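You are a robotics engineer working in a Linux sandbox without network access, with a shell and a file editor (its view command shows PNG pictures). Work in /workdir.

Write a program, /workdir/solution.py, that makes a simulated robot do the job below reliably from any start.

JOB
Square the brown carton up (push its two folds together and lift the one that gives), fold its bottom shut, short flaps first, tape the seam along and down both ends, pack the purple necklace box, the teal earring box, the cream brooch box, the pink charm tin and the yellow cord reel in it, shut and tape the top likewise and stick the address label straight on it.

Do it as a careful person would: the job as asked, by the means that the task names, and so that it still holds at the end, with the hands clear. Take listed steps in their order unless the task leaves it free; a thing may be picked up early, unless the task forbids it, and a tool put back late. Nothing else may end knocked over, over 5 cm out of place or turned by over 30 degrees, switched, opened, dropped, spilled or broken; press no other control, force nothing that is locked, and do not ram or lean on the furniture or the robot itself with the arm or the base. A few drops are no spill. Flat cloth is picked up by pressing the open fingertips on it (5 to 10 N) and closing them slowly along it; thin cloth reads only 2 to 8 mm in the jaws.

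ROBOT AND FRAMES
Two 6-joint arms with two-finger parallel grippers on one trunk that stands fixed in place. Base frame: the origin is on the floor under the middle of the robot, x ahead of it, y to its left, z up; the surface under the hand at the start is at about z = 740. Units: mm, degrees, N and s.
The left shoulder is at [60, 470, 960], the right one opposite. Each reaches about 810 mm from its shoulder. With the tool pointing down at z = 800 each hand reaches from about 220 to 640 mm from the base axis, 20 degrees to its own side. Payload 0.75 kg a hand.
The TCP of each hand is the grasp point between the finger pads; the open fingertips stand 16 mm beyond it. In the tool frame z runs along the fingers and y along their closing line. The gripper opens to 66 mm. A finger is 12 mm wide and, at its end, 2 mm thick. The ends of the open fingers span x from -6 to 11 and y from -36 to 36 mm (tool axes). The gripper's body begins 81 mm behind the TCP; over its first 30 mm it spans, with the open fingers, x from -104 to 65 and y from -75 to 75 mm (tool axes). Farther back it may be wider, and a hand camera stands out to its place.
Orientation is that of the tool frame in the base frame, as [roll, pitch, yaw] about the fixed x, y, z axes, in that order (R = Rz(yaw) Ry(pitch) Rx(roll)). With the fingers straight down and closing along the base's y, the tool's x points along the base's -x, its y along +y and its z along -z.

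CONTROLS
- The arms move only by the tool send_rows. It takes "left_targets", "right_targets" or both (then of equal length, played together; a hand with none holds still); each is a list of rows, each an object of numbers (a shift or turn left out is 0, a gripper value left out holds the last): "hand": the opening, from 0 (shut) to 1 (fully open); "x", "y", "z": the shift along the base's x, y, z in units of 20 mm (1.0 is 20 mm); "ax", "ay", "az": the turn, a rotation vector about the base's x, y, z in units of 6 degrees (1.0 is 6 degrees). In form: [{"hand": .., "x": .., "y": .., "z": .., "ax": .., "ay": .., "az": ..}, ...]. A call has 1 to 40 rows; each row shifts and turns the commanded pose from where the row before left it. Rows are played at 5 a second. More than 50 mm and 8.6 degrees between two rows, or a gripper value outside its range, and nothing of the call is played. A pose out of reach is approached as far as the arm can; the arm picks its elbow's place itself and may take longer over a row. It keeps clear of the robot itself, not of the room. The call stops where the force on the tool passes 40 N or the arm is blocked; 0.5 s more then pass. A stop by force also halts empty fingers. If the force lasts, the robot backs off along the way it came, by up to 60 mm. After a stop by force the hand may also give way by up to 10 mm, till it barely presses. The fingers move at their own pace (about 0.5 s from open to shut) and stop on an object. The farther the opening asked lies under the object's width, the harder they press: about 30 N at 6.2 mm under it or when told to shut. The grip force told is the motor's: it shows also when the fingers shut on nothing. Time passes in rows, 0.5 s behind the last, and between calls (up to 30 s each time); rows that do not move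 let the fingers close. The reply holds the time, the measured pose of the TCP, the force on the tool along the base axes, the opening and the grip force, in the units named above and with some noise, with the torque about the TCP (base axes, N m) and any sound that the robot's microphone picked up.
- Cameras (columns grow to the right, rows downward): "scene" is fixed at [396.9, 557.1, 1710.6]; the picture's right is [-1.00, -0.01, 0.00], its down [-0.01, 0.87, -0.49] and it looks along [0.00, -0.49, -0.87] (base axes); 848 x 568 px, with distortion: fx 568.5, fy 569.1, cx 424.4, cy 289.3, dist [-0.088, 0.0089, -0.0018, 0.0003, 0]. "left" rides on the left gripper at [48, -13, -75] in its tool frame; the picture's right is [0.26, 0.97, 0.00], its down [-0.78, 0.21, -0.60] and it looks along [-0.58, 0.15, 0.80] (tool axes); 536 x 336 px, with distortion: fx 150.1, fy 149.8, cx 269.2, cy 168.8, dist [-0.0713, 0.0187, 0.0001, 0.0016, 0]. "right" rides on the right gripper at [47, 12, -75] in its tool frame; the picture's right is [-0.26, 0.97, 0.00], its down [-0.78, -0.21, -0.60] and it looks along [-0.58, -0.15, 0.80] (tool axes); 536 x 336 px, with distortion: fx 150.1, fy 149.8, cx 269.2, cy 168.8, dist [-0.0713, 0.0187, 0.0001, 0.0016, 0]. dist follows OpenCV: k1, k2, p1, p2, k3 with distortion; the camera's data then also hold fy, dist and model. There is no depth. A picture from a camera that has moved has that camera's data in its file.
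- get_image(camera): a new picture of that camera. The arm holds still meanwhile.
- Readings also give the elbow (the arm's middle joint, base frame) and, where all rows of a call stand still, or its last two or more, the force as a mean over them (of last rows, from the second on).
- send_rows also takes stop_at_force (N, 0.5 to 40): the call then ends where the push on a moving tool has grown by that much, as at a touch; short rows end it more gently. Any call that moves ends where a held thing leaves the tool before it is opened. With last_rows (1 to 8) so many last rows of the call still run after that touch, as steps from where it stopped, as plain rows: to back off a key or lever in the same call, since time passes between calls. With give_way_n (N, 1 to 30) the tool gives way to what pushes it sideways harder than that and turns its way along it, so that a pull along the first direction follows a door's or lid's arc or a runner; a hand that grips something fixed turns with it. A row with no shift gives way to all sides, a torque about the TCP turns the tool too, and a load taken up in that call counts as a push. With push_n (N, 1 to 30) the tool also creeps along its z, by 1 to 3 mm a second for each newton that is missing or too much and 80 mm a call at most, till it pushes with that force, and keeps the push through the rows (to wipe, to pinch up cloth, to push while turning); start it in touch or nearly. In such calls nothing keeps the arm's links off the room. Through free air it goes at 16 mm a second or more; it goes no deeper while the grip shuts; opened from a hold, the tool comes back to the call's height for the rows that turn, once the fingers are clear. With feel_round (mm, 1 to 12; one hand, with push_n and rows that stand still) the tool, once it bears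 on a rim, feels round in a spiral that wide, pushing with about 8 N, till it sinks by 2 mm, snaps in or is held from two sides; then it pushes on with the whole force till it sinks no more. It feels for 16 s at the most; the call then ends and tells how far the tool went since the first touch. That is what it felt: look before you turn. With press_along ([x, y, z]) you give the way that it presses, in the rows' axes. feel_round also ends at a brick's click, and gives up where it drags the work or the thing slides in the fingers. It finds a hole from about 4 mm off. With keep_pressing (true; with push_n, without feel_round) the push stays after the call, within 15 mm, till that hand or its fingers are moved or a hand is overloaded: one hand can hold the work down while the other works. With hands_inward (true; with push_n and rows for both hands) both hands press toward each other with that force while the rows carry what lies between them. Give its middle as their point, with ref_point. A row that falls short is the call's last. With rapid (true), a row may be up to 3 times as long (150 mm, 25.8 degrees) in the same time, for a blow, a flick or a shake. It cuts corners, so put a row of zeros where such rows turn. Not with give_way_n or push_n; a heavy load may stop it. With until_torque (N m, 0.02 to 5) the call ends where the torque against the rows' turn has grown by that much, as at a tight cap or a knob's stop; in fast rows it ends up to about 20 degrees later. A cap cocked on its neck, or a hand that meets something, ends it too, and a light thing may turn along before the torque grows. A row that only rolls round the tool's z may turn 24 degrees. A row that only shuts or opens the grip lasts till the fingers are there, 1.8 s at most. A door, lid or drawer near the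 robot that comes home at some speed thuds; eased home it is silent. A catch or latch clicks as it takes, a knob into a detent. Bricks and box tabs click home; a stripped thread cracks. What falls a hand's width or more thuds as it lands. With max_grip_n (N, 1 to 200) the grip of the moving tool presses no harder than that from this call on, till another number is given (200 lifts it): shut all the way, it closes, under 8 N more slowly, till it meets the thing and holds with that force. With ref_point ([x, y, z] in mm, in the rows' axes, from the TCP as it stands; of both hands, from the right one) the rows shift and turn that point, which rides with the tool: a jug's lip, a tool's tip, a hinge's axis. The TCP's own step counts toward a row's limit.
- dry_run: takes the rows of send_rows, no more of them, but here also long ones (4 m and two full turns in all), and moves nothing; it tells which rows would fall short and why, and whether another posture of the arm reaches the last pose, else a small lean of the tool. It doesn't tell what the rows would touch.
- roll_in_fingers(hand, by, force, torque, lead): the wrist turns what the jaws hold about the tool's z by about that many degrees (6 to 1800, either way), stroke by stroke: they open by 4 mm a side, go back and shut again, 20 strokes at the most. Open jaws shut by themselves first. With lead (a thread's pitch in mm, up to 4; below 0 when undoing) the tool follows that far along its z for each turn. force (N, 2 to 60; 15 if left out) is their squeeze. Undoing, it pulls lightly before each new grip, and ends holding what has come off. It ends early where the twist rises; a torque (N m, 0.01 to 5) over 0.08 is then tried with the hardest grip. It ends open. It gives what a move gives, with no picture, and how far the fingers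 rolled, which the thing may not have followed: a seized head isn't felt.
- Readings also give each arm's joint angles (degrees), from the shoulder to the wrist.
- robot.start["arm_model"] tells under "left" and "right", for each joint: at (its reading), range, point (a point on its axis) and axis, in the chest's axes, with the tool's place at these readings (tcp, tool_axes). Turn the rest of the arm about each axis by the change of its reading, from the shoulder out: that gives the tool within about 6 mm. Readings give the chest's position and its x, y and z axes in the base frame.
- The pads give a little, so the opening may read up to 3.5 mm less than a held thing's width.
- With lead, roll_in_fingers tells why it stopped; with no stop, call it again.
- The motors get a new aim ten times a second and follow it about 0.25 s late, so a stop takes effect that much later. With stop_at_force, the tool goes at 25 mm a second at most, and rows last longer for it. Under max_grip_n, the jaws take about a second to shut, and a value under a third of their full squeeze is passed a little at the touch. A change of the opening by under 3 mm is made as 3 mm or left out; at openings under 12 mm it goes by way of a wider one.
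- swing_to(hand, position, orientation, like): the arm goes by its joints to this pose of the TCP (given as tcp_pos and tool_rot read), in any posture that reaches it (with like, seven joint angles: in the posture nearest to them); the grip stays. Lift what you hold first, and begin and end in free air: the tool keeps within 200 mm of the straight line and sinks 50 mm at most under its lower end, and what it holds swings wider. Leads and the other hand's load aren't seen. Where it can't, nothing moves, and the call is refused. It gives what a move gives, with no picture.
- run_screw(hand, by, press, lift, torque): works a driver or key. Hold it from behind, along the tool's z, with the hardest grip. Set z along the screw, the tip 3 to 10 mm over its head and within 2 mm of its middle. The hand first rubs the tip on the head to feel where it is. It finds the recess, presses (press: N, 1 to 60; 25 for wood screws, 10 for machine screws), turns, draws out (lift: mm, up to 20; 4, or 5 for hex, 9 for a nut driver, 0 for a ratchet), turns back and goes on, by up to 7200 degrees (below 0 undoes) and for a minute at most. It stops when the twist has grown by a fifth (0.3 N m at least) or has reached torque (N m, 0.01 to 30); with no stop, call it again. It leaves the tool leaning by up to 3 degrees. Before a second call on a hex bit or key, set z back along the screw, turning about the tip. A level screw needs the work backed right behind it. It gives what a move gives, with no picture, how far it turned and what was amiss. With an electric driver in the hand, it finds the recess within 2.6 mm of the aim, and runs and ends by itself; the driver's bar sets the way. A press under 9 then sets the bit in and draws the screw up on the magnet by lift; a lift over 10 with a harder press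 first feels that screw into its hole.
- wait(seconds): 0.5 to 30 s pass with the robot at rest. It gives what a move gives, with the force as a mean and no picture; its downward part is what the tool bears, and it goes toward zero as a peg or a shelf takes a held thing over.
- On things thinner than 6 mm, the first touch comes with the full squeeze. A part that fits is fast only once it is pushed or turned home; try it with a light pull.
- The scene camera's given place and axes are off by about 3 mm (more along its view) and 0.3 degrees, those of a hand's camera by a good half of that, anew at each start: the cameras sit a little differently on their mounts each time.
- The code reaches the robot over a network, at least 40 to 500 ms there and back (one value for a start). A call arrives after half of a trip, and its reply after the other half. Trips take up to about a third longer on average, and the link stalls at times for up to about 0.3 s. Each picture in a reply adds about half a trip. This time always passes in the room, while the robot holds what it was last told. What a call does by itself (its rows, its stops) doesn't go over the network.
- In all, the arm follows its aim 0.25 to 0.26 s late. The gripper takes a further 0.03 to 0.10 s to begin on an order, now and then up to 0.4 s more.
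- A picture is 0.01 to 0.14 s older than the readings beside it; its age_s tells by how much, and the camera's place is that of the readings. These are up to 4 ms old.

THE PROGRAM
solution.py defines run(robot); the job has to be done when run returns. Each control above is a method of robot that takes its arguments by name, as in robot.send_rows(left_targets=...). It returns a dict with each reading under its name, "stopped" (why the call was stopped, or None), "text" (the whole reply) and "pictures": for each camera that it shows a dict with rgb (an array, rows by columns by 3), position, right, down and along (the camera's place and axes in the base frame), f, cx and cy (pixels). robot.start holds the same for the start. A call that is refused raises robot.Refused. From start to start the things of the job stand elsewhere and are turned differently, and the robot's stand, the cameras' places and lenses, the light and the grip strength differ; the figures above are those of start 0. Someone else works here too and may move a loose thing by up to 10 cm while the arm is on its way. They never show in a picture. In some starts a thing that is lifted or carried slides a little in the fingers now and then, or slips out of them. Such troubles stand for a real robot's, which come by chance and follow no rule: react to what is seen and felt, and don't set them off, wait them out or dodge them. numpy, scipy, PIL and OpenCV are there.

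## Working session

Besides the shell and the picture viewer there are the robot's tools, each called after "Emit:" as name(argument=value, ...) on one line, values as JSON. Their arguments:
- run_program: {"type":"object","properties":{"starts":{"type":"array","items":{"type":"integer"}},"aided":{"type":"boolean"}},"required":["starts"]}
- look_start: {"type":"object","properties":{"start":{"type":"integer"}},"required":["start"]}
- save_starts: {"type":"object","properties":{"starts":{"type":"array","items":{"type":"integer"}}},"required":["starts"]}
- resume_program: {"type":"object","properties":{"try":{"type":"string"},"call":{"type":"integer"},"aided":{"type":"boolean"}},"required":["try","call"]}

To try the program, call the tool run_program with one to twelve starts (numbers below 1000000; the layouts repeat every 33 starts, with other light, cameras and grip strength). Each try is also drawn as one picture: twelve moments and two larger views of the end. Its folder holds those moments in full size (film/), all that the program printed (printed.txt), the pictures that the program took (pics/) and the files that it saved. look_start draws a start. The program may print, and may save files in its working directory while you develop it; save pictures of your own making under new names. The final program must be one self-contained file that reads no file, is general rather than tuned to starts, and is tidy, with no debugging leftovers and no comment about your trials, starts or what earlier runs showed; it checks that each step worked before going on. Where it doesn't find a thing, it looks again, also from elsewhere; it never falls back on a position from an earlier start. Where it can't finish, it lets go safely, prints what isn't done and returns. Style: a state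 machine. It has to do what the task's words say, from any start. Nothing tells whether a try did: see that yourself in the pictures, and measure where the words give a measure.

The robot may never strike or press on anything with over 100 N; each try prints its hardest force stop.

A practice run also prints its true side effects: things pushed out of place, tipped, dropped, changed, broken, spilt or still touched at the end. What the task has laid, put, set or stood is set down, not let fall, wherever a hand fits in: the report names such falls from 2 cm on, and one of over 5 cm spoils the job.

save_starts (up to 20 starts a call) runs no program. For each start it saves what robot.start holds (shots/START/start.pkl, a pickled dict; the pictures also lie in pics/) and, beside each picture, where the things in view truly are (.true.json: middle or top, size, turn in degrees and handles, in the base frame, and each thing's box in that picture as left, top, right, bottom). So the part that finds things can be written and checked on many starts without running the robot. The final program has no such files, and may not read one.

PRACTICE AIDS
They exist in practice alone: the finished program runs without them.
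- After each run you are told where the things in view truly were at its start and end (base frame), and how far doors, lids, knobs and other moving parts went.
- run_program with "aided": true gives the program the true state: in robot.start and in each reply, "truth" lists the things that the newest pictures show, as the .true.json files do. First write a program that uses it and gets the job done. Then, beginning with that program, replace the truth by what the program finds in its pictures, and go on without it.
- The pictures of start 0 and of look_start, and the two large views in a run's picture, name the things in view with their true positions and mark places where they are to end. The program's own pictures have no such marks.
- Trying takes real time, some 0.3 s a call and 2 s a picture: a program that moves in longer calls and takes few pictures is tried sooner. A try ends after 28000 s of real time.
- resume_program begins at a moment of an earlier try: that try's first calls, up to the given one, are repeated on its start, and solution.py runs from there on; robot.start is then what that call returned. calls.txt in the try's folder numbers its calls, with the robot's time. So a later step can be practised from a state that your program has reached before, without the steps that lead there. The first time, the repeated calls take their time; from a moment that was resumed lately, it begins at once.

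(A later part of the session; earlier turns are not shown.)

```bash
cd /workdir; cat src/room.py src/bodies.py
```

```text
from arms import *

# ---------------------------------------------------------------- room

FURNITURE = [block((235, 1000), (-700, 540), (600, TABLE), name="table"),
             block((-500, 180), (-600, 600), (600, 833), name="platform"),
             block((0, 1000), (-1000, -700), (600, 1800), name="wall"),
             block((800, 1000), (-700, 540), (600, 850), name="odds and ends")]
LEVER = vec(8, 7, 6, 2.5, 3.5, 1.5)        # about how many mm of the hand's way one degree of each joint makes
ROAMING = np.array([[-110, -70, 25, -165, 10, -168], [110, 68, 165, 165, 118, 168]], float)
REACH = 590.0


def other(side):
    return "left" if side == "right" else "right"


def body(arm, q=None, loaded=True):
    """An arm with what it holds, as boxes."""
    q = arm.aimed if q is None else q
    _, elbow, wrist = forward(arm.side, q + arm.offsets)
    parts = PALM + finger_boxes(arm.opening) + [part.moved(arm.hold) for part in (arm.load.parts if arm.load and loaded else ())]
    T = arm.true(q)
    return [part.moved(T, "hand") for part in parts] + [beam(shoulder(arm.side), elbow, 100), beam(elbow, wrist, 70)]


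def off_line(P, a, b):
    """How far points (rows, points, 3) lie from one line piece for each row."""
    a, d = a[:, None], (b - a)[:, None]
    s = np.clip(((P - a) * d).sum(-1) / (d * d).sum(-1), 0, 1)
    return np.linalg.norm(P - a - s[..., None] * d, axis=-1).min(1)


class Room:
    """What stands where, and how the arms get past it."""

    def __init__(self, arms):
        self.arm = arms
        self.things = {}

    def boxes(self, but=()):
        held = [arm.load for arm in self.arm.values()]
        out = FURNITURE + [box for thing in self.things.values() if not any(thing is load for load in held) for box in thing.boxes()]
        return [box for box in out if not any(word in box.name for word in but)]

    def clearance(self, side, Q, boxes, opening=None, most=60.0):
        """For rows of joint readings, how near the arm comes to some boxes, and the hand to its own arm."""
        arm = self.arm[side]
        T, elbow, wrist = forward(side, np.atleast_2d(Q) + arm.offsets)
        local = [fingers(arm.opening if opening is None else opening), PALM_POINTS]
        local = np.vstack(local + [apply(arm.hold, part.frame()) for part in (arm.load.parts if arm.load else ())])
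        P = apply(arm.stand, local @ T[:, :3, :3].transpose(0, 2, 1) + T[:, None, :3, 3])
        middle = P.mean(1)
        radius = np.linalg.norm(local - local.mean(0), axis=1).max()
        limbs = np.concatenate([np.linspace(elbow, wrist, 9, axis=1), np.linspace(shoulder(side), elbow, 7, axis=1)[:, 3:]], 1)
        outer = P[:, local[:, 2] > -150]
        base = np.tile(shoulder(side), (len(T), 1))
        out = np.minimum.reduce([np.full(len(T), most), 2 * (off_line(outer, elbow, wrist) - 25),
                                 off_line(outer, base, elbow) - 50, off_line(P, base, base - Z * 120) - 75])
        for box in boxes:
            near = box.distance(middle) < radius + out
            if near.any():
                out[near] = np.minimum(out[near], box.distance(P[near]).min(1))
            out = np.minimum(out, box.distance(limbs).min(1) - 40)
        return out

    def ease(self, side, Q):
        """How far, in about mm, joint readings are from the ends of the arm's range."""
        Q = np.atleast_2d(Q)
        reach = np.linalg.norm(forward(side, Q + self.arm[side].offsets)[2] - shoulder(side), axis=1)
        return min((REACH - reach.max()) / 2, (JOINT_HI - 3 - Q).min(), (Q - JOINT_LO - 3).min(), Q[:, 4].min() - 8)

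    def rate(self, ways, but=(), opening=None, boxes=None):
        """The least room that one or both hands have along lists of poses; very low if they cannot follow them."""
        runs = {side: [self.arm[side].solve(T) for T in way] for side, way in ways.items()}
        if any(q is None for run in runs.values() for q in run):
            return -1000.0
        runs = {side: np.array(run) for side, run in runs.items()}
        if any(np.abs(np.diff(run, axis=0)).max(initial=0) > 150 for run in runs.values()):
            return -500.0
        boxes = self.boxes(but) if boxes is None else boxes
        least = min(min(self.ease(side, run), self.clearance(side, run, boxes, opening).min()) for side, run in runs.items())
        if len(runs) == 2:
            for left, right in zip(runs["left"], runs["right"]):
                least = min(least, self.clearance("left", left, body(self.arm["right"], right), opening)[0] / 2)
        return least

    def ways_out(self, side, q):
        """Joint readings a little way back, up and to the arm's own side."""
        arm = self.arm[side]
        T = arm.true(q)
        ways = (-T[:3, 2], Z, unit(Z - T[:3, 2] + 1e-6), unit(Z + Y * SIDE[side]), Y * SIDE[side])
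        out = [arm.solve(shifted(T, way * by)) for way in ways for by in (40, 90)]
        return [far for far in out if far is not None and np.abs(far - q).max() < 60]

    def route(self, side, goal, boxes):
        """Joint readings that lead to a goal past some boxes, as wide of them as can be."""
        for margin, attempts in ((22, 150), (15, 400), (8, 800)):
            if path := self.search(side, goal, boxes, float(margin), attempts):
                return path
        raise Trouble(f"the {side} arm finds no clear way")

    def search(self, side, goal, boxes, margin, attempts):
        start = self.arm[side].aimed
        ends = np.array([start, goal])
        room = self.clearance(side, ends, boxes) - 2

        def clear(a, b):
            Q = np.linspace(a, b, 2 + int(np.linalg.norm((b - a) * LEVER) / 16))
            need = np.minimum(margin, (room + 0.12 * np.linalg.norm((Q[:, None] - ends) * LEVER, axis=2)).min(1))
            return all(np.all(self.clearance(side, Q[k::4], boxes, most=margin) >= need[k::4]) for k in (1, 3, 0, 2) if k < len(Q))

        if clear(start, goal):
            return [goal]
        rng = np.random.default_rng(1)
        trees = [[[q]] + [[q, out] for out in self.ways_out(side, q) if clear(q, out)] for q in ends]
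        for attempt in range(attempts):
            grown, met = trees[attempt % 2], trees[1 - attempt % 2]
            spread = 100 + min(2 * attempt, 300)
            middle = start + rng.random() * (goal - start) if rng.random() < 0.6 else grown[rng.integers(len(grown))][-1]
            aimed = middle + rng.normal(size=6) * spread / LEVER / 1.5 - vec(0, 8, 0, 0, 0, 0)
            aimed = np.clip(aimed, *ROAMING)
            branch = min(grown, key=lambda path: np.linalg.norm((path[-1] - aimed) * LEVER))
            q = branch[-1] + (aimed - branch[-1]) * min(1, rng.choice((220, 120, 50)) / (np.linalg.norm((aimed - branch[-1]) * LEVER) + 1e-6))
            if self.ease(side, q) < 0 or not clear(branch[-1], q):
                continue
            grown.append(branch + [q])
            link = min(met, key=lambda path: np.linalg.norm((path[-1] - q) * LEVER))
            if clear(q, link[-1]):
                path = grown[-1] + link[::-1]
                return self.shorten(path[::-1] if attempt % 2 else path, clear)[1:]
        return None

    @staticmethod
    def shorten(path, clear):
        out, i = path[:1], 0
        while i < len(path) - 1:
            i = next(k for k in range(len(path) - 1, i, -1) if k == i + 1 or clear(path[i], path[k]))
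            out.append(path[i])
        for share in (0.5, 0.5, 0.3):
            for k in range(1, len(out) - 1):
                q = out[k] + share * ((out[k - 1] + out[k + 1]) / 2 - out[k])
                if clear(out[k - 1], q) and clear(q, out[k + 1]):
                    out[k] = q
        return out

    def ground(self, box):
        """The height of what a box would stand on there; None if it would lie over the board's rim."""
        board = self.things["board"].boxes()[0]
        inside = (np.abs(apply(inv(board.T), box.frame())[:, :2]) < board.half[:2] - 5).all(1)
        return TABLE + 2 * board.half[2] if inside.all() else None if inside.any() else TABLE

    def space(self, boxes, but=()):
        """How near some boxes come to the loose things in the room."""
        P = np.vstack([box.frame() for box in boxes])
        return min(box.distance(P).min() for box in self.boxes(("table",) + tuple(but)))


class Mover(Hands):
    """Hands that know the room."""

    def __init__(self, robot):
        super().__init__(robot)
        self.room = Room(self.arm)

    def travel(self, left=None, right=None, jaws=None, but=(), step=45.0):
        """Takes one or both hands through free air to a pose."""
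        goals = {side: self.arm[side].solve(T) for side, T in (("left", left), ("right", right)) if T is not None}
        if any(q is None for q in goals.values()):
            raise Trouble("a hand cannot reach its place")
        for side, opening in (jaws or {}).items():
            self.arm[side].opening = opening
        room, boxes = self.room, self.room.boxes(but)
        for attempt in range(3):
            order = sorted(goals, key=lambda s: -room.clearance(s, goals[s], body(self.arm[other(s)]))[0])
            routes, at = {}, {side: arm.aimed for side, arm in self.arm.items()}
            for side in order:
                routes[side] = room.route(side, goals[side], boxes + body(self.arm[other(side)], at[other(side)]))
                at[side] = goals[side]
            runs = self.spread(routes, step)
            together = len(runs) == 2 and all(room.clearance("left", a, body(self.arm["right"], b))[0] > 45
                                              for a, b in zip(runs["left"], runs["right"]))
            batches = [runs] if together else [self.spread({side: routes[side]}, step) for side in order]
            if not any(self.glide(batch, {s: o for s, o in (jaws or {}).items() if s in batch}) for batch in batches):
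                break
        else:
            raise Trouble("an arm is stopped on its way")
        for side in goals:
            if self.arm[side].lost or gap(self.arm[side].at, self.arm[side].goal)[0] > 12:
                T = self.arm[side].goal
                self.arm[side].resync()
                self.free(**{side: T})
from geom import *

# ---------------------------------------------------------------- shapes

TABLE = 740.0
CARD, LENGTH, WIDTH, HEIGHT, FLAP = 3.5, 220.0, 150.0, 101.0, 76.5
WALLS = ("front", "left", "back", "right")
SHORT, LONG = ("left", "right"), ("front", "back")
BOTTOM, TOP = -1, 1
OPEN = 66.0
TIP = vec(0, 0, 16)


@functools.lru_cache(None)
def unit_edges(counts, drum):
    """For a box of half size one: points on its edges, the way each edge runs, and the normals of the faces that meet there."""
    marks = [(2 * np.arange(count) + 1) / max(count, 1) - 1 for count in counts]
    if drum:
        rows = [(out + Z * z, np.cross(Z, out), out, Z * z) for a in np.linspace(0, 360, 3 * counts[0], endpoint=False)
                for out in [rot(Z, a) @ X] for z in (1, -1)]
        rows += [(rot(Z, a) @ X + Z * z, Z, rot(Z, a - 4) @ X, rot(Z, a + 4) @ X) for a in range(0, 360, 8) for z in marks[2]]
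    else:
        rows = [(way * s + u * a + v * b, way, u * a, v * b) for k in range(3) for way, u, v in [np.roll(np.eye(3), -k, 0)]
                for s in marks[k] for a in (1, -1) for b in (1, -1)]
    return np.array(rows).reshape(-1, 4, 3)


class Box:
    """A block, or a drum round its z axis: its middle and axes, and its size."""

    def __init__(self, T, size, name="", drum=False):
        self.T, self.half, self.name, self.drum = T, np.asarray(size, float) / 2, name, drum

    def moved(self, T, name=None):
        return Box(T @ self.T, 2 * self.half, self.name if name is None else name, self.drum)

    def distance(self, P):
        local = (P - self.T[:3, 3]) @ self.T[:3, :3]
        if self.drum:
            d = np.stack([np.hypot(local[..., 0], local[..., 1]), np.abs(local[..., 2])], -1) - self.half[1:]
        else:
            d = np.abs(local) - self.half
        return np.sqrt((np.maximum(d, 0) ** 2).sum(-1)) + np.minimum(d.max(-1), 0)

    def frame(self, step=12.0):
        """Points along its edges."""
        if self.drum:
            a = np.linspace(0, 2 * np.pi, math.ceil(2 * np.pi * self.half[0] / step), endpoint=False)
            P = np.vstack([np.column_stack([np.cos(a), np.sin(a), np.full(len(a), z)]) for z in (-1, 0, 1)]) * self.half
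        else:
            axes = [np.linspace(-h, h, math.ceil(2 * h / step) + 1) for h in self.half]
            P = np.stack(np.meshgrid(*axes), -1).reshape(-1, 3)
            P = P[(np.abs(P) > self.half - 1e-6).sum(1) >= 2]
        return apply(self.T, P)

    def hides(self, eye, P, shrink=0.3):
        """Which points lie behind it or in it, as seen from somewhere."""
        half = np.maximum(self.half - shrink, 0.01)
        origin = (eye - self.T[:3, 3]) @ self.T[:3, :3]
        ways = (P - eye) @ self.T[:3, :3] + 1e-9
        enter, leave = np.sort([(-half - origin) / ways, (half - origin) / ways], axis=0)
        if self.drum:
            square = (ways[:, :2] ** 2).sum(1)
            middle = -(ways[:, :2] @ origin[:2]) / square
            chord = np.sqrt(np.maximum(middle ** 2 - (origin[:2] @ origin[:2] - half[0] ** 2) / square, 0))
            enter[:, 0], leave[:, 0] = middle - chord, middle + chord
        return np.maximum(enter.max(1), 0) < np.minimum(leave.min(1), 1)


def block(x, y, z, T=np.eye(4), name="", drum=False):
    """A box between limits along the axes of a frame."""
    limits = np.array([x, y, z], float)
    return Box(T @ pose(limits.mean(1)), limits[:, 1] - limits[:, 0], name, drum)


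def beam(a, b, width):
    return Box(pose((a + b) / 2, aim(b - a, x=vec(0.1, 0.2, 1))), (width, width, np.linalg.norm(b - a)), drum=True)


class Thing:
    """A rigid thing: its pose, and its parts in its own frame."""

    def __init__(self, name, T, parts=None):
        self.name, self.T, self.parts = name, T, parts or SHAPES[name]

    def boxes(self, T=None):
        return [part.moved(self.T if T is None else T, self.name) for part in self.parts]


ROLLER, ROLLER_RADIUS = vec(141.5, -50, 0), 11.5
SHAPES = {
    "necklace box": [Box(np.eye(4), (125, 50, 28))],
    "earring box": [Box(np.eye(4), (52, 46, 32))],
    "brooch box": [Box(np.eye(4), (56, 50, 30))],
    "charm tin": [Box(np.eye(4), (48, 48, 35), drum=True)],
    "cord reel": [Box(np.eye(4), (46, 46, 36), drum=True)],
    "board": [Box(np.eye(4), (190, 300, 11))],
    "gun": [block((-152, -23), (-27.5, -6.5), (-14, 14)), block((-17, 90), (-44.5, 62.5), (-24, 24), drum=True),
            block((129.8, 153.2), (-62.2, -38.8), (-27, 26), drum=True), block((-1.5, 74.5), (-29, 47), (24, 24.6), drum=True),
            block((85, 140), (-52, -22), (-29, 25)), block((-30, 90), (-45, 20), (-29, -25))],
    "feeder": [block((-33, 85), (-60, 60), (-75, -1))],
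    "label": [Box(np.eye(4), (114, 76, 0.2))],
    "easel": [block((0, 297), (-210, 210), (-4, 0), pose(R=rot(Y, -62))), block((20, 200), (-205, 205), (0, 30))],
}
GOODS = tuple(SHAPES)[:5]


class Carton:
    """The carton: x runs along it to the left wall, y to the back wall and z to its top."""

    name = "carton"

    def __init__(self, T, corner=2.0, flaps=None):
        self.T, self.corner = T, corner
        self.flaps = dict(flaps or {(end, wall): 0.0 for end in (BOTTOM, TOP) for wall in WALLS})

    def copy(self, T=None, corner=None):
        return Carton(self.T if T is None else T, self.corner if corner is None else corner, self.flaps)

    def stands(self):
        return abs(self.T[2, 2]) > 0.7

    def settled(self):
        """The same carton, resting on the table."""
        out = self.copy()
        if not self.stands():
            down = self.wall(self.facing(-Z))[:3, 1]
            out.T = pose(self.T[:3, 3], from_rotvec(np.degrees(np.cross(down, -Z))) @ self.T[:3, :3])
        out.T = shifted(out.T, Z * (TABLE - min(box.T[2, 3] - np.abs(box.T[2, :3]) @ box.half for box in out.boxes())))
        return out

    @staticmethod
    def span(wall):
        return (LENGTH, HEIGHT) if wall in LONG else (WIDTH, HEIGHT - 2 * CARD)

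    def wall(self, wall):
        """The middle of a wall: y points out of the carton and z to its top."""
        across = vec(-cosd(self.corner), sind(self.corner), 0)
        sign = 1 if wall in ("left", "back") else -1
        out, middle = (Y, across * WIDTH / 2) if wall in LONG else (np.cross(across, Z), X * LENGTH / 2)
        return self.T @ pose(sign * (middle + out * CARD / 2), aim(Z, y=sign * out))

    def facing(self, way, among=WALLS):
        """The wall whose outside looks most nearly that way."""
        return max(among, key=lambda wall: self.wall(wall)[:3, 1] @ way)

    def flap(self, end, wall, angle=None):
        """The middle of a flap's crease: y points out of its outer face and z to its free edge."""
        angle = self.flaps[end, wall] if angle is None else angle
        return self.wall(wall) @ pose(end * Z * self.span(wall)[1] / 2, aim(end * Z, y=Y) @ rot(X, angle))

    def boxes(self):
        out = [Box(self.wall(w), (self.span(w)[0], CARD, self.span(w)[1]), f"carton {w} wall") for w in WALLS]
        return out + [Box(self.flap(e, w) @ pose(Z * FLAP / 2), (self.span(w)[0] - 2 * CARD, CARD, FLAP),
                          f"carton {w} {'top' if e == TOP else 'bottom'} flap") for e, w in self.flaps]


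FINGER_SLICES = [[z] + [np.interp(z, (-72, -36, 16), size) for size in ((-27, -27, -4), (23, 23, 9), (5, 3, 0), (26, 24, 2))]
                 for z in (16, 10, 3, -4, -12, -22, -36, -48, -60, -72)]
FINGER = np.array([[x, y, z] for z, x0, x1, y0, y1 in FINGER_SLICES for x in (x0, x1) for y in (y0, y1)])
PALM = [block((-35, 25), (-75, 75), (-108, -72)), block((40, 60), (-23, 23), (-88, -65)),
        block((-40, 28), (-32, 32), (-165, -108)), block((-25, 25), (-35, 35), (-222, -165)),
        block((-21, 21), (-22, 22), (-33, 0), pose((-82.5, 0, -102), rot(Y, 25))), block((-75, -35), (-22, 22), (-140, -105))]
PALM_POINTS = np.vstack([box.frame(16) for box in PALM])


def fingers(opening):
    return np.vstack([(FINGER + [0, opening / 2, 0]) * [1, s, 1] for s in (1, -1)])


def finger_boxes(opening):
    return [block((x0, x1), sorted((s * opening / 2, s * (opening / 2 + thick))), z)
            for s in (1, -1) for x0, x1, thick, z in ((-27, 23, 25, (-72, -20)), (-17, 17, 14, (-20, 0)), (-9, 12, 7, (0, 16)))]
```

```bash
cd /workdir/src; time NOTE=1 python3 mock.py "[0]" finish v 2>&1 | cut -c1-160 | tail -80
```

```text
      roll ((-130.0, -6, 124.0),) 0.0 0.0 rips 3 F 0.0
      roll ((-125.0, -6, 124.0),) 13 0.0 rips 3 F 0.0
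      roll ((-125.0, -46, 124.0),) 13 0.0 rips 3 F 0.0
      roll ((-150.0, -25, 132),) 0.0 0.0 rips 3 F 0.0
      roll ((-135.0, 60, 155),) 0.0 0.0 rips 3 F 0.0
0 tape_near_end {} 0.5s cpu, 21 s
0 return_gun {} 0.9s cpu, 14 s
0 check {} 0.2s cpu, 6 s
      (465, 0) 11.0 7.3
0 flip {} 1.2s cpu, 24 s
0 check {} 0.5s cpu, 6 s
      360.0,20.0,792.2 (30, -55) 8.5
0 stand_upright {} 3.2s cpu, 24 s
0 check {} 0.1s cpu, 3 s
0 spread {} 0.6s cpu, 24 s
0 check {} 0.1s cpu, 4 s
      necklace box 0 0 1 10.0
0 take_goods {} 0.2s cpu, 12 s
0 stow_goods {} 0.5s cpu, 16 s
0 check {} 0.2s cpu, 5 s
      earring box 0 0 -1 9.0
0 take_goods {} 0.2s cpu, 12 s
0 stow_goods {} 0.4s cpu, 18 s
0 check {} 0.1s cpu, 2 s
      brooch box 0 0 1 9.0
0 take_goods {} 0.2s cpu, 13 s
0 stow_goods {} 0.4s cpu, 15 s
0 check {} 0.2s cpu, 5 s
      charm tin 0 0 1 20.7
0 take_goods {} 0.3s cpu, 13 s
0 stow_goods {} 0.4s cpu, 14 s
0 check {} 0.2s cpu, 5 s
      cord reel 0 0 1 11.0
0 take_goods {} 0.3s cpu, 13 s
0 stow_goods {} 0.4s cpu, 14 s
0 check {} 0.2s cpu, 5 s
      [4, 15] 4.9
0 fold_short {} 1.6s cpu, 48 s
0 check {} 0.1s cpu, 4 s
      [0, 0] 8.9
0 fold_long {} 0.8s cpu, 39 s
0 check {} 0.1s cpu, 4 s
      ((15, 0), (15, 90)) 10.2
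0 line_up {} 0.6s cpu, 16 s
0 check {} 0.1s cpu, 8 s
0 fetch_gun {} 0.3s cpu, 17 s
0 hold_flaps {} 0.1s cpu, 12 s
      roll ((150.0, -38, 205.0),) 0.0 0.0 rips 3 F 0.0
      roll ((125.0, -38, 205.0),) -17 0.0 rips 3 F 0.0
      roll ((125.0, -10, 205.0),) -17 0.0 rips 3 F 0.0
      roll ((125.0, 2, 205.0),) -17 0.0 rips 3 F 0.0
      roll ((115.0, 10, 205.0),) 0.0 0.0 rips 3 F 0.0
      roll ((104.0, 16, 175),) 0.0 0.0 rips 3 F 0.0
0 tape_far_end {} 0.6s cpu, 23 s
      roll ((104.0, 16, 172.0),) 0.0 0.0 rips 3 F 0.0
      roll ((104.0, 11.5, 172.0),) 0.0 10 rips 3 F 0.0
      roll ((22, 11.5, 163.42),) 0.0 10 rips 3 F 0.0
      roll ((22, 16, 163.42),) 0.0 0.0 rips 3 F 0.0
      roll ((22, 11.5, 163.42),) 0.0 10 rips 3 F 0.0
      roll ((-100.0, 11.5, 150.0),) 0.0 10 rips 3 F 0.0
0 tape_seam {} 1.1s cpu, 34 s
      roll ((-100.0, 15, 138),) 0.0 0.0 rips 3 F 0.0
      roll ((-129.0, 8, 124.0),) 0.0 0.0 rips 3 F 0.0
      roll ((-130.0, -6, 124.0),) 0.0 0.0 rips 3 F 0.0
      roll ((-125.0, -6, 124.0),) 13 0.0 rips 3 F 0.0
      roll ((-125.0, -46, 124.0),) 13 0.0 rips 3 F 0.0
      roll ((-150.0, -25, 132),) 0.0 0.0 rips 3 F 0.0
      roll ((-135.0, 60, 155),) 0.0 0.0 rips 3 F 0.0
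0 tape_near_end {} 0.5s cpu, 21 s
0 return_gun {} 0.3s cpu, 16 s
0 check {} 0.2s cpu, 6 s
      (45, -25, -1) 16.1
0 fetch_label {} 0.2s cpu, 15 s
      0.0,26.0 9.0
      (0, 22, 1) 12.5
0 lay_label {} 0.5s cpu, 34 s
0 check {} 0.1s cpu, 3 s
      (0, 22, 1) 12.5
0 smooth_label {} 0.4s cpu, 28 s
0 check {} 0.1s cpu, 3 s
real	0m33.575s
user	0m32.065s
sys	0m0.544s
```

```bash
cd /workdir; cp -r src old/src_092; cat src/sight.py | head -80; head -20 src/geom.py; python3 -c "import pyflakes" ; df -h . | tail -1; du -sh runs states
```

```text
from ways import *

# ---------------------------------------------------------------- pictures


def nudge(v):
    """The small motion given by three shifts and three turns."""
    return pose(v[:3], from_rotvec(v[3:]))


def own_fingers(opening):
    """Clouds of points that fill the fingers with their holders, as the hand's own camera sees them."""
    holder = block((-27, 27), (8, 42), (-72, -44)).frame(100)
    return [(P + [0, opening / 2, 0]) * [1, s, 1] for s in (1, -1) for P in (FINGER, holder)] + [PALM[0].frame(100)]


class View:
    """One picture with its lens, its place and the pixels that the robot hides."""

    def __init__(self, camera, picture, arms, error):
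        self.camera = camera
        self.rgb = np.asarray(picture["rgb"], np.float32)
        self.f, self.c = vec(picture["f"], picture.get("fy", picture["f"])), vec(picture["cx"], picture["cy"]) - 0.5
        self.dist = np.array(picture.get("dist", np.zeros(5)), float)
        u, _, vt = np.linalg.svd(np.column_stack([picture["right"], picture["down"], picture["along"]]))
        self.T = self.told = pose(picture["position"], u @ vt)
        self.soft = cv2.GaussianBlur(self.rgb, (0, 0), 0.7)
        self.log = np.log(self.soft + 12)
        self.free = np.ones(self.rgb.shape[:2], np.uint8)
        if camera in SIDE:
            arm = arms[camera]
            self.q, self.seat = arm.q.copy(), inv(forward(camera, arm.q)[0]) @ self.told
            self.hide([apply(arm.raw, P) for P in own_fingers(arm.jaws)], 6)
        self.T = arms["left"].stand @ self.place(arms[camera].offsets if camera in SIDE else None, error)
        self.hide([box.frame(200) for side, arm in arms.items() if side != camera for box in body(arm, arm.q, False)], 8)

    def place(self, offsets, error):
        """Where the camera was, given what the joints misread and how the camera sits off its mount."""
        return (forward(self.camera, self.q + offsets)[0] @ self.seat if self.camera in SIDE else self.told) @ nudge(error)

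    def project(self, P, T=None):
        Q = apply(inv(self.T if T is None else T), P)
        z = np.maximum(Q[..., 2], np.hypot(Q[..., 0], Q[..., 1]) / 4 + 1e-6)
        x, y = Q[..., 0] / z, Q[..., 1] / z
        k1, k2, p1, p2, k3 = self.dist
        r = np.minimum(x * x + y * y, 5.0)
        g = 1 + r * (k1 + r * (k2 + r * k3))
        return np.stack([x * g + 2 * p1 * x * y + p2 * (r + 2 * x * x), y * g + p1 * (r + 2 * y * y) + 2 * p2 * x * y], -1) * self.f + self.c

    def hide(self, clouds, margin):
        for P in clouds:
            if (apply(inv(self.T), P)[:, 2] > 0).any():
                hull = cv2.convexHull(np.round(self.project(P)).astype(np.int32))
                cv2.fillConvexPoly(self.free, hull, 0)
                cv2.polylines(self.free, [hull], True, 0, 2 * margin)

    def sample(self, image, uv, smooth=cv2.INTER_LINEAR):
        if not uv.size:
            return np.zeros(uv.shape[:-1] + image.shape[2:])
        flat = np.asarray(uv, np.float32).reshape(-1, uv.shape[-2], 2)
        return cv2.remap(image, flat, None, smooth).reshape(uv.shape[:-1] + image.shape[2:])

    def sees(self, uv):
        return (self.sample(self.free, uv, cv2.INTER_NEAREST) > 0) & (np.abs(uv - vec(*self.free.shape[::-1]) / 2) < vec(*self.free.shape[::-1]) / 2 - 3).all(-1)

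    def rectified(self, plane, cell):
        """The picture as it would lie on a flat box, and where it shows that box sharply enough."""
        size = np.ceil(2 * plane.half[:2] / cell).astype(int)
        P = apply(plane.T, np.dstack([*np.meshgrid(*map(np.arange, size)), np.zeros(size[::-1])]) * cell - plane.half * [1, 1, 0])
        uv = self.project(P)
        coarse = np.minimum(*(np.linalg.norm(np.gradient(uv, axis=axis), axis=-1) for axis in (0, 1))) < cell / 7
        return self.sample(self.log, uv), self.sees(uv) & ~coarse


# ---------------------------------------------------------------- calibration

TABLE_TOP = block((200, 900), (-680, 560), (755, 755))
POSTER = block((0, 360), (-320, 260), (0, 0), pose((690, 0, TABLE), rot(Y, -65)))


import collections
import functools
import itertools
import math
import re
import numpy as np
import cv2
from scipy.spatial.transform import Rotation

X, Y, Z = np.eye(3)


def vec(*a):
    return np.array(a, float)


def unit(v):
    v = np.asarray(v, float)
    return v / np.linalg.norm(v)

/dev/vda        252G  5.4G   76G   7% /
3.6G	runs
3.9M	statesTraceback (most recent call last):
  File "<string>", line 1, in <module>
    import pyflakes
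ModuleNotFoundError: No module named 'pyflakes'
```

Emit:
run_program(starts=[0,2,3,4,5,7], aided=true)

```text
start 0: the program ran to its end; ended at 1909 s after 868 calls; force stops 0; side effects: none; picture: runs/092_start0/film.png
truly, at the start (base frame, mm): brown carton middle [484.0, 89.0, 742.0], turned -87.0 degrees; purple necklace box middle [355.0, 327.0, 765.0], turned 92.0 degrees; teal earring box middle [459.0, 288.0, 767.0], turned 92.0 degrees; cream brooch box middle [451.0, 381.0, 766.0], turned 92.0 degrees; pink charm tin middle [558.0, 296.0, 768.0], turned 95.0 degrees; yellow cord reel middle [551.0, 390.0, 769.0], turned 95.0 degrees; address label middle [405.0, -452.0, 815.0], turned -93.0 degrees; brown carton back bottom flap middle [402.0, -65.0, 751.0], turned to 0.0 degrees (shut 90.0, open 0.0); brown carton back wall middle [491.0, -61.0, 751.0], turned to 178.0 degrees (shut 90.0, open 0.0); brown carton front bottom flap middle [396.0, 85.0, 742.0], turned to 0.0 degrees (shut 90.0, open 0.0); brown carton left bottom flap middle [398.0, 120.0, 748.0], turned to 0.0 degrees (shut 90.0, open 0.0); brown carton back top flap middle [580.0, -57.0, 751.0], turned to 0.0 degrees (shut 90.0, open 0.0); brown carton left wall middle [483.0, 124.0, 748.0], turned to 2.0 degrees (shut 90.0, open 0.0); red tape gun middle [450.0, -293.0, 769.0], turned -3.0 degrees; grey project board middle [460.0, 336.0, 745.0], turned 95.0 degrees; brown carton front top flap middle [573.0, 92.0, 742.0], turned to 0.0 degrees (shut 90.0, open 0.0)
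truly, at the end (base frame, mm): brown carton middle [323.0, -109.0, 792.0], turned 147.0 degrees; address label middle [383.0, -22.0, 845.0], turned 56.0 degrees; brown carton front top flap middle [343.0, -77.0, 843.0], turned to 90.0 degrees (shut 90.0, open 0.0); brown carton left top flap middle [423.0, -84.0, 836.0], turned to 94.4 degrees (shut 90.0, open 0.0); brown carton back top flap middle [380.0, -9.0, 843.0], turned to 90.4 degrees (shut 90.0, open 0.0); brown carton right top flap middle [300.0, -1.0, 836.0], turned to 94.9 degrees (shut 90.0, open 0.0); brown carton left wall middle [456.0, -103.0, 792.0], turned to 87.5 degrees (shut 90.0, open 0.0); red tape gun middle [454.0, -304.0, 769.0], turned -4.0 degrees; brown carton right wall middle [268.0, 18.0, 792.0], turned to 87.5 degrees (shut 90.0, open 0.0); brown carton back wall middle [401.0, 24.0, 792.0], turned to 92.5 degrees (shut 90.0, open 0.0); grey project board middle [460.0, 336.0, 745.0], turned 95.0 degrees; label feeder middle [431.0, -453.0, 777.0], turned -93.0 degrees
truly, parts that move: brown carton back bottom flap turns from 90 (shut) to 0 (open) degrees: 0 at the start, 0 to 90.5 on the way, 90.3 at the end; brown carton back wall turns from 90 (shut) to 0 (open) degrees: 178 at the start, 45 to 178 on the way, 92.5 at the end; brown carton front bottom flap turns from 90 (shut) to 0 (open) degrees: 0 at the start, -0.5 to 90.5 on the way, 90 at the end; brown carton left bottom flap turns from 90 (shut) to 0 (open) degrees: 0 at the start, -0.9 to 160.9 on the way, 89.7 at the end; brown carton back top flap turns from 90 (shut) to 0 (open) degrees: 0 at the start, -115.5 to 90.4 on the way, 90.4 at the end; brown carton left wall turns from 90 (shut) to 0 (open) degrees: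 2 at the start, 2 to 135 on the way, 87.5 at the end; brown carton front top flap turns from 90 (shut) to 0 (open) degrees: 0 at the start, -114.7 to 90.4 on the way, 90 at the end; brown carton left top flap turns from 90 (shut) to 0 (open) degrees: 0 at the start, 0 to 158.2 on the way, 94.4 at the end
None [-1, 1] 5 True

start 2: the program ran to its end; ended at 998 s after 517 calls; force stops 0; side effects: none; picture: runs/092_start2/film.png
truly, at the start (base frame, mm): brown carton middle [468.0, 55.0, 742.0], turned -91.0 degrees; purple necklace box middle [375.0, 452.0, 765.0], turned 1.0 degrees; brown carton inside top [423.0, 57.0, 818.0], turned -91.0 degrees; teal earring box middle [335.0, 348.0, 767.0], turned 1.0 degrees; cream brooch box middle [429.0, 355.0, 766.0], turned 1.0 degrees; pink charm tin middle [342.0, 249.0, 768.0], turned 4.0 degrees; yellow cord reel middle [436.0, 256.0, 769.0], turned 4.0 degrees; address label middle [331.0, -503.0, 815.0], turned -92.0 degrees; brown carton back bottom flap middle [375.0, -92.0, 751.0], turned to 0.0 degrees (shut 90.0, open 0.0); grey project board middle [383.0, 347.0, 745.0], turned 4.0 degrees; brown carton back wall middle [464.0, -94.0, 751.0], turned to 178.0 degrees (shut 90.0, open 0.0); brown carton front bottom flap middle [379.0, 58.0, 742.0], turned to 0.0 degrees (shut 90.0, open 0.0); brown carton left bottom flap middle [384.0, 93.0, 748.0], turned to 0.0 degrees (shut 90.0, open 0.0); brown carton left wall middle [469.0, 91.0, 748.0], turned to 2.0 degrees (shut 90.0, open 0.0); brown carton back top flap middle [553.0, -97.0, 751.0], turned to 0.0 degrees (shut 90.0, open 0.0); brown carton front top flap middle [557.0, 53.0, 742.0], turned to 0.0 degrees (shut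 90.0, open 0.0)
truly, at the end (base frame, mm): brown carton middle [457.0, -76.0, 853.0], turned 85.0 degrees; purple necklace box middle [375.0, 452.0, 765.0], turned 1.0 degrees; teal earring box middle [335.0, 348.0, 767.0], turned 1.0 degrees; cream brooch box middle [429.0, 355.0, 766.0], turned 1.0 degrees; pink charm tin middle [342.0, 249.0, 768.0], turned 4.0 degrees; yellow cord reel middle [436.0, 256.0, 769.0], turned 4.0 degrees; address label middle [331.0, -503.0, 815.0], turned -92.0 degrees; brown carton left top flap middle [378.0, 2.0, 965.0], turned to -0.1 degrees (shut 90.0, open 0.0); brown carton back top flap middle [381.0, 84.0, 854.0], turned to 0.8 degrees (shut 90.0, open 0.0); brown carton left wall middle [463.0, -4.0, 965.0], turned to 87.4 degrees (shut 90.0, open 0.0); brown carton front top flap middle [369.0, -69.0, 853.0], turned to 0.7 degrees (shut 90.0, open 0.0); brown carton back wall middle [469.0, 77.0, 854.0], turned to 92.6 degrees (shut 90.0, open 0.0); brown carton back bottom flap middle [517.0, 35.0, 852.0], turned to 90.4 degrees (shut 90.0, open 0.0); grey project board middle [383.0, 347.0, 745.0], turned 4.0 degrees; brown carton front bottom flap middle [510.0, -42.0, 855.0], turned to 90.3 degrees (shut 90.0, open 0.0); red tape gun middle [454.0, -305.0, 769.0], turned 4.0 degrees
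truly, parts that move: brown carton back bottom flap turns from 90 (shut) to 0 (open) degrees: 0 at the start, -1.5 to 90.5 on the way, 90.4 at the end; brown carton back wall turns from 90 (shut) to 0 (open) degrees: 178 at the start, 45 to 178 on the way, 92.6 at the end; brown carton front bottom flap turns from 90 (shut) to 0 (open) degrees: 0 at the start, -1.2 to 90.5 on the way, 90.3 at the end; brown carton left bottom flap turns from 90 (shut) to 0 (open) degrees: 0 at the start, 0 to 160.3 on the way, 94 at the end; brown carton left wall turns from 90 (shut) to 0 (open) degrees: 2 at the start, 2 to 135 on the way, 87.4 at the end; brown carton back top flap turns from 90 (shut) to 0 (open) degrees: 0 at the start, -0.2 to 3.6 on the way, 0.8 at the end; brown carton front top flap turns from 90 (shut) to 0 (open) degrees: 0 at the start, 0 to 5.2 on the way, 0.7 at the end; brown carton left top flap turns from 90 (shut) to 0 (open) degrees: 0 at the start, -0.1 to 0 on the way, -0.1 at the end
None [-1] 0 False

start 3: the program ran to its end; ended at 1824 s after 932 calls; force stops 4, the hardest at 40 N; side effects: none; picture: runs/092_start3/film.png
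truly, at the start (base frame, mm): brown carton middle [419.0, 63.0, 742.0], turned -73.0 degrees; purple necklace box middle [416.0, 331.0, 765.0], turned 111.0 degrees; brown carton inside top [377.0, 50.0, 818.0], turned -73.0 degrees; teal earring box middle [527.0, 328.0, 767.0], turned 111.0 degrees; cream brooch box middle [489.0, 414.0, 766.0], turned 111.0 degrees; pink charm tin middle [619.0, 368.0, 768.0], turned 114.0 degrees; yellow cord reel middle [581.0, 454.0, 769.0], turned 114.0 degrees; address label middle [367.0, -423.0, 815.0], turned -120.0 degrees; brown carton left bottom flap middle [328.0, 73.0, 748.0], turned to 0.0 degrees (shut 90.0, open 0.0); brown carton front bottom flap middle [334.0, 38.0, 742.0], turned to 0.0 degrees (shut 90.0, open 0.0); brown carton back bottom flap middle [377.0, -106.0, 751.0], turned to 0.0 degrees (shut 90.0, open 0.0); brown carton left wall middle [409.0, 97.0, 748.0], turned to 2.0 degrees (shut 90.0, open 0.0); brown carton back wall middle [462.0, -80.0, 751.0], turned to 178.0 degrees (shut 90.0, open 0.0); brown carton left top flap middle [491.0, 121.0, 748.0], turned to 0.0 degrees (shut 90.0, open 0.0); brown carton front top flap middle [505.0, 89.0, 742.0], turned to 0.0 degrees (shut 90.0, open 0.0); grey project board middle [512.0, 374.0, 745.0], turned 114.0 degrees
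truly, at the end (base frame, mm): brown carton middle [323.0, -92.0, 792.0], turned 143.0 degrees; address label middle [385.0, -11.0, 845.0], turned 54.0 degrees; brown carton front top flap middle [346.0, -62.0, 843.0], turned to 90.2 degrees (shut 90.0, open 0.0); brown carton left top flap middle [425.0, -74.0, 836.0], turned to 94.7 degrees (shut 90.0, open 0.0); brown carton right top flap middle [308.0, 17.0, 836.0], turned to 95.2 degrees (shut 90.0, open 0.0); brown carton back top flap middle [387.0, 4.0, 843.0], turned to 90.4 degrees (shut 90.0, open 0.0); brown carton left wall middle [456.0, -96.0, 792.0], turned to 87.5 degrees (shut 90.0, open 0.0); brown carton right wall middle [277.0, 38.0, 792.0], turned to 87.5 degrees (shut 90.0, open 0.0); label feeder middle [390.0, -436.0, 777.0], turned -120.0 degrees; red tape gun middle [479.0, -238.0, 769.0], turned -13.0 degrees; brown carton back wall middle [410.0, 35.0, 792.0], turned to 92.5 degrees (shut 90.0, open 0.0); grey project board middle [512.0, 374.0, 745.0], turned 114.0 degrees
truly, parts that move: brown carton left bottom flap turns from 90 (shut) to 0 (open) degrees: 0 at the start, -1.3 to 160.1 on the way, 89.7 at the end; brown carton front bottom flap turns from 90 (shut) to 0 (open) degrees: 0 at the start, -3.4 to 90.5 on the way, 90 at the end; brown carton back bottom flap turns from 90 (shut) to 0 (open) degrees: 0 at the start, -1.6 to 90.5 on the way, 90.3 at the end; brown carton left wall turns from 90 (shut) to 0 (open) degrees: 2 at the start, 2 to 135 on the way, 87.5 at the end; brown carton back wall turns from 90 (shut) to 0 (open) degrees: 178 at the start, 45 to 178 on the way, 92.5 at the end; brown carton left top flap turns from 90 (shut) to 0 (open) degrees: 0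 at the start, 0 to 158.5 on the way, 94.7 at the end; brown carton front top flap turns from 90 (shut) to 0 (open) degrees: 0 at the start, -117 to 90.4 on the way, 90.2 at the end; brown carton back top flap turns from 90 (shut) to 0 (open) degrees: 0 at the start, -119.7 to 90.5 on the way, 90.4 at the end
None [-1, 1] 5 True

start 4: the program ran to its end; ended at 725 s after 286 calls; force stops 0; side effects: none; picture: runs/092_start4/film.png
truly, at the start (base frame, mm): brown carton middle [480.0, -10.0, 742.0], turned -90.0 degrees; purple necklace box middle [348.0, 214.0, 765.0], turned 88.0 degrees; brown carton inside top [435.0, -10.0, 818.0], turned -90.0 degrees; teal earring box middle [449.0, 167.0, 767.0], turned 88.0 degrees; cream brooch box middle [447.0, 261.0, 766.0], turned 88.0 degrees; pink charm tin middle [549.0, 168.0, 768.0], turned 91.0 degrees; yellow cord reel middle [547.0, 262.0, 769.0], turned 91.0 degrees; address label middle [404.0, -510.0, 815.0], turned -90.0 degrees; brown carton back bottom flap middle [391.0, -160.0, 751.0], turned to 0.0 degrees (shut 90.0, open 0.0); brown carton front bottom flap middle [391.0, -10.0, 742.0], turned to 0.0 degrees (shut 90.0, open 0.0); brown carton back wall middle [480.0, -160.0, 751.0], turned to 178.0 degrees (shut 90.0, open 0.0); brown carton left bottom flap middle [395.0, 25.0, 748.0], turned to 0.0 degrees (shut 90.0, open 0.0); grey project board middle [453.0, 215.0, 745.0], turned 91.0 degrees; brown carton left wall middle [480.0, 25.0, 748.0], turned to 2.0 degrees (shut 90.0, open 0.0); brown carton back top flap middle [569.0, -160.0, 751.0], turned to 0.0 degrees (shut 90.0, open 0.0); brown carton front top flap middle [569.0, -10.0, 742.0], turned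 to 0.0 degrees (shut 90.0, open 0.0)
truly, at the end (base frame, mm): brown carton middle [275.0, -12.0, 862.0], turned -90.0 degrees; purple necklace box middle [348.0, 214.0, 765.0], turned 88.0 degrees; brown carton inside top [350.0, -12.0, 909.0], turned -90.0 degrees; teal earring box middle [449.0, 167.0, 767.0], turned 88.0 degrees; cream brooch box middle [447.0, 261.0, 766.0], turned 88.0 degrees; pink charm tin middle [549.0, 168.0, 768.0], turned 91.0 degrees; yellow cord reel middle [547.0, 262.0, 769.0], turned 91.0 degrees; address label middle [404.0, -510.0, 815.0], turned -90.0 degrees; brown carton right bottom flap middle [352.0, -91.0, 900.0], turned to 107.1 degrees (shut 90.0, open 0.0); brown carton right wall middle [352.0, -127.0, 864.0], turned to 87.3 degrees (shut 90.0, open 0.0); brown carton left bottom flap middle [348.0, 60.0, 900.0], turned to 106.6 degrees (shut 90.0, open 0.0); brown carton front bottom flap middle [271.0, -12.0, 951.0], turned to -1.1 degrees (shut 90.0, open 0.0); brown carton left wall middle [351.0, 97.0, 864.0], turned to 87.3 degrees (shut 90.0, open 0.0); brown carton back bottom flap middle [425.0, -18.0, 955.0], turned to 0.0 degrees (shut 90.0, open 0.0); brown carton back wall middle [428.0, -18.0, 866.0], turned to 92.7 degrees (shut 90.0, open 0.0); brown carton right top flap middle [354.0, -127.0, 779.0], turned to 0.0 degrees (shut 90.0, open 0.0)
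truly, parts that move: brown carton back bottom flap turns from 90 (shut) to 0 (open) degrees: 0 at the start, 0 to 0 on the way, 0 at the end; brown carton front bottom flap turns from 90 (shut) to 0 (open) degrees: 0 at the start, -1.1 to 0.1 on the way, -1.1 at the end; brown carton back wall turns from 90 (shut) to 0 (open) degrees: 178 at the start, 45 to 178 on the way, 92.7 at the end; brown carton left bottom flap turns from 90 (shut) to 0 (open) degrees: 0 at the start, -0.3 to 160.6 on the way, 106.6 at the end; brown carton left wall turns from 90 (shut) to 0 (open) degrees: 2 at the start, 2 to 135 on the way, 87.3 at the end; brown carton back top flap turns from 90 (shut) to 0 (open) degrees: 0 at the start, 0 to 0 on the way, 0 at the end; brown carton front top flap turns from 90 (shut) to 0 (open) degrees: 0 at the start, 0 to 0.6 on the way, 0.6 at the end; brown carton left top flap turns from 90 (shut) to 0 (open) degrees: 0 at the start, 0 to 1.6 on the way, 1.1 at the end
None [] 0 False

start 5: the program ran to its end; ended at 1289 s after 581 calls; force stops 0; side effects: none; picture: runs/092_start5/film.png
truly, at the start (base frame, mm): brown carton middle [493.0, 100.0, 742.0], turned -93.0 degrees; purple necklace box middle [685.0, 334.0, 765.0], turned -109.0 degrees; brown carton inside top [448.0, 103.0, 818.0], turned -93.0 degrees; teal earring box middle [603.0, 408.0, 767.0], turned -110.0 degrees; cream brooch box middle [576.0, 318.0, 766.0], turned -109.0 degrees; pink charm tin middle [507.0, 437.0, 768.0], turned -107.0 degrees; yellow cord reel middle [480.0, 347.0, 769.0], turned -107.0 degrees; address label middle [342.0, -514.0, 815.0], turned -65.0 degrees; brown carton left bottom flap middle [410.0,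 140.0, 748.0], turned to 0.0 degrees (shut 90.0, open 0.0); brown carton front bottom flap middle [404.0, 105.0, 742.0], turned to 0.0 degrees (shut 90.0, open 0.0); brown carton left wall middle [495.0, 136.0, 748.0], turned to 2.0 degrees (shut 90.0, open 0.0); grey project board middle [584.0, 364.0, 745.0], turned -107.0 degrees; brown carton back bottom flap middle [396.0, -44.0, 751.0], turned to 0.0 degrees (shut 90.0, open 0.0); brown carton left top flap middle [579.0, 131.0, 748.0], turned to 0.0 degrees (shut 90.0, open 0.0); brown carton back wall middle [485.0, -49.0, 751.0], turned to 178.0 degrees (shut 90.0, open 0.0); brown carton front top flap middle [581.0, 96.0, 742.0], turned to 0.0 degrees (shut 90.0, open 0.0)
truly, at the end (base frame, mm): brown carton middle [366.0, 11.0, 792.0], turned 149.0 degrees; purple necklace box middle [434.0, 91.0, 804.0], turned 62.0 degrees; brown carton inside top [405.0, 77.0, 748.0], turned 149.0 degrees; teal earring box middle [369.0, 80.0, 763.0], turned 63.0 degrees; cream brooch box middle [367.0, 60.0, 793.0], turned 59.0 degrees; pink charm tin middle [507.0, 437.0, 768.0], turned -107.0 degrees; yellow cord reel middle [480.0, 347.0, 769.0], turned -107.0 degrees; address label middle [342.0, -514.0, 815.0], turned -65.0 degrees; brown carton right top flap middle [306.0, 136.0, 877.0], turned to 0.4 degrees (shut 90.0, open 0.0); brown carton back top flap middle [457.0, 177.0, 857.0], turned to -68.0 degrees (shut 90.0, open 0.0); brown carton front top flap middle [347.0, -20.0, 856.0], turned to -69.4 degrees (shut 90.0, open 0.0); brown carton right wall middle [306.0, 136.0, 792.0], turned to 87.5 degrees (shut 90.0, open 0.0); brown carton back wall middle [439.0, 146.0, 792.0], turned to 92.5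 degrees (shut 90.0, open 0.0); brown carton left top flap middle [498.0, 22.0, 877.0], turned to -0.0 degrees (shut 90.0, open 0.0); red tape gun middle [475.0, -298.0, 769.0], turned 10.0 degrees; brown carton right bottom flap middle [340.0, 118.0, 746.0], turned to 89.9 degrees (shut 90.0, open 0.0)
truly, parts that move: brown carton left bottom flap turns from 90 (shut) to 0 (open) degrees: 0 at the start, 0 to 158.4 on the way, 89.9 at the end; brown carton front bottom flap turns from 90 (shut) to 0 (open) degrees: 0 at the start, -1 to 90.5 on the way, 90.2 at the end; brown carton left wall turns from 90 (shut) to 0 (open) degrees: 2 at the start, 2 to 135 on the way, 87.5 at the end; brown carton back bottom flap turns from 90 (shut) to 0 (open) degrees: 0 at the start, 0 to 90.6 on the way, 90.2 at the end; brown carton left top flap turns from 90 (shut) to 0 (open) degrees: 0 at the start, 0 to 0 on the way, -0 at the end; brown carton back wall turns from 90 (shut) to 0 (open) degrees: 178 at the start, 45 to 178 on the way, 92.5 at the end; brown carton front top flap turns from 90 (shut) to 0 (open) degrees: 0 at the start, -117.6 to 4.5 on the way, -69.4 at the end; brown carton back top flap turns from 90 (shut) to 0 (open) degrees: 0 at the start, -115.1 to 2.5 on the way, -68 at the end
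None [-1] 3 False

start 7: the program ran to its end; ended at 366 s after 235 calls; force stops 5, the hardest at 40 N; side effects: none; picture: runs/092_start7/film.png
truly, at the start (base frame, mm): brown carton middle [456.0, 14.0, 742.0], turned -82.0 degrees; purple necklace box middle [607.0, 267.0, 765.0], turned -132.0 degrees; brown carton inside top [412.0, 8.0, 818.0], turned -82.0 degrees; teal earring box middle [559.0, 368.0, 767.0], turned -132.0 degrees; cream brooch box middle [500.0, 295.0, 766.0], turned -132.0 degrees; pink charm tin middle [481.0, 430.0, 768.0], turned -129.0 degrees; yellow cord reel middle [422.0, 357.0, 769.0], turned -129.0 degrees; address label middle [376.0, -467.0, 815.0], turned -104.0 degrees; brown carton back bottom flap middle [389.0, -146.0, 751.0], turned to 0.0 degrees (shut 90.0, open 0.0); brown carton front bottom flap middle [368.0, 2.0, 742.0], turned to 0.0 degrees (shut 90.0, open 0.0); brown carton back wall middle [477.0, -134.0, 751.0], turned to 178.0 degrees (shut 90.0, open 0.0); brown carton left bottom flap middle [368.0, 38.0, 748.0], turned to 0.0 degrees (shut 90.0, open 0.0); grey project board middle [525.0, 333.0, 745.0], turned -129.0 degrees; brown carton left wall middle [452.0, 49.0, 748.0], turned to 2.0 degrees (shut 90.0, open 0.0); red tape gun middle [425.0, -317.0, 769.0], turned -1.0 degrees; brown carton back top flap middle [565.0, -122.0, 751.0], turned to 0.0 degrees (shut 90.0, open 0.0)
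truly, at the end (base frame, mm): brown carton middle [400.0, 69.0, 742.0], turned -81.0 degrees; purple necklace box middle [607.0, 267.0, 765.0], turned -132.0 degrees; brown carton inside top [356.0, 62.0, 818.0], turned -81.0 degrees; teal earring box middle [559.0, 368.0, 767.0], turned -132.0 degrees; cream brooch box middle [500.0, 295.0, 766.0], turned -132.0 degrees; pink charm tin middle [481.0, 430.0, 768.0], turned -129.0 degrees; yellow cord reel middle [422.0, 357.0, 769.0], turned -129.0 degrees; address label middle [376.0, -467.0, 815.0], turned -104.0 degrees; red tape gun middle [425.0, -317.0, 769.0], turned -1.0 degrees; brown carton back bottom flap middle [335.0, -92.0, 751.0], turned to 0.0 degrees (shut 90.0, open 0.0); brown carton left bottom flap middle [311.0, 91.0, 748.0], turned to 0.0 degrees (shut 90.0, open 0.0); brown carton left wall middle [395.0, 104.0, 748.0], turned to 2.0 degrees (shut 90.0, open 0.0); brown carton back wall middle [423.0, -79.0, 751.0], turned to 178.0 degrees (shut 90.0, open 0.0); label feeder middle [401.0, -474.0, 777.0], turned -104.0 degrees; brown carton front bottom flap middle [313.0, 56.0, 742.0], turned to 0.0 degrees (shut 90.0, open 0.0); brown carton left top flap middle [479.0, 117.0, 748.0], turned to 0.0 degrees (shut 90.0, open 0.0)
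truly, parts that move: brown carton back bottom flap turns from 90 (shut) to 0 (open) degrees: 0 at the start, 0 to 0 on the way, 0 at the end; brown carton front bottom flap turns from 90 (shut) to 0 (open) degrees: 0 at the start, 0 to 0 on the way, 0 at the end; brown carton back wall turns from 90 (shut) to 0 (open) degrees: 178 at the start, 178 to 178 on the way, 178 at the end; brown carton left bottom flap turns from 90 (shut) to 0 (open) degrees: 0 at the start, 0 to 0 on the way, 0 at the end; brown carton left wall turns from 90 (shut) to 0 (open) degrees: 2 at the start, 2 to 2 on the way, 2 at the end; brown carton back top flap turns from 90 (shut) to 0 (open) degrees: 0 at the start, 0 to 0 on the way, 0 at the end; brown carton left top flap turns from 90 (shut) to 0 (open) degrees: 0 at the start, 0 to 0 on the way, 0 at the end; brown carton front top flap turns from 90 (shut) to 0 (open) degrees: 0 at the start, 0 to 0 on the way, 0 at the end
None [] 0 False
```

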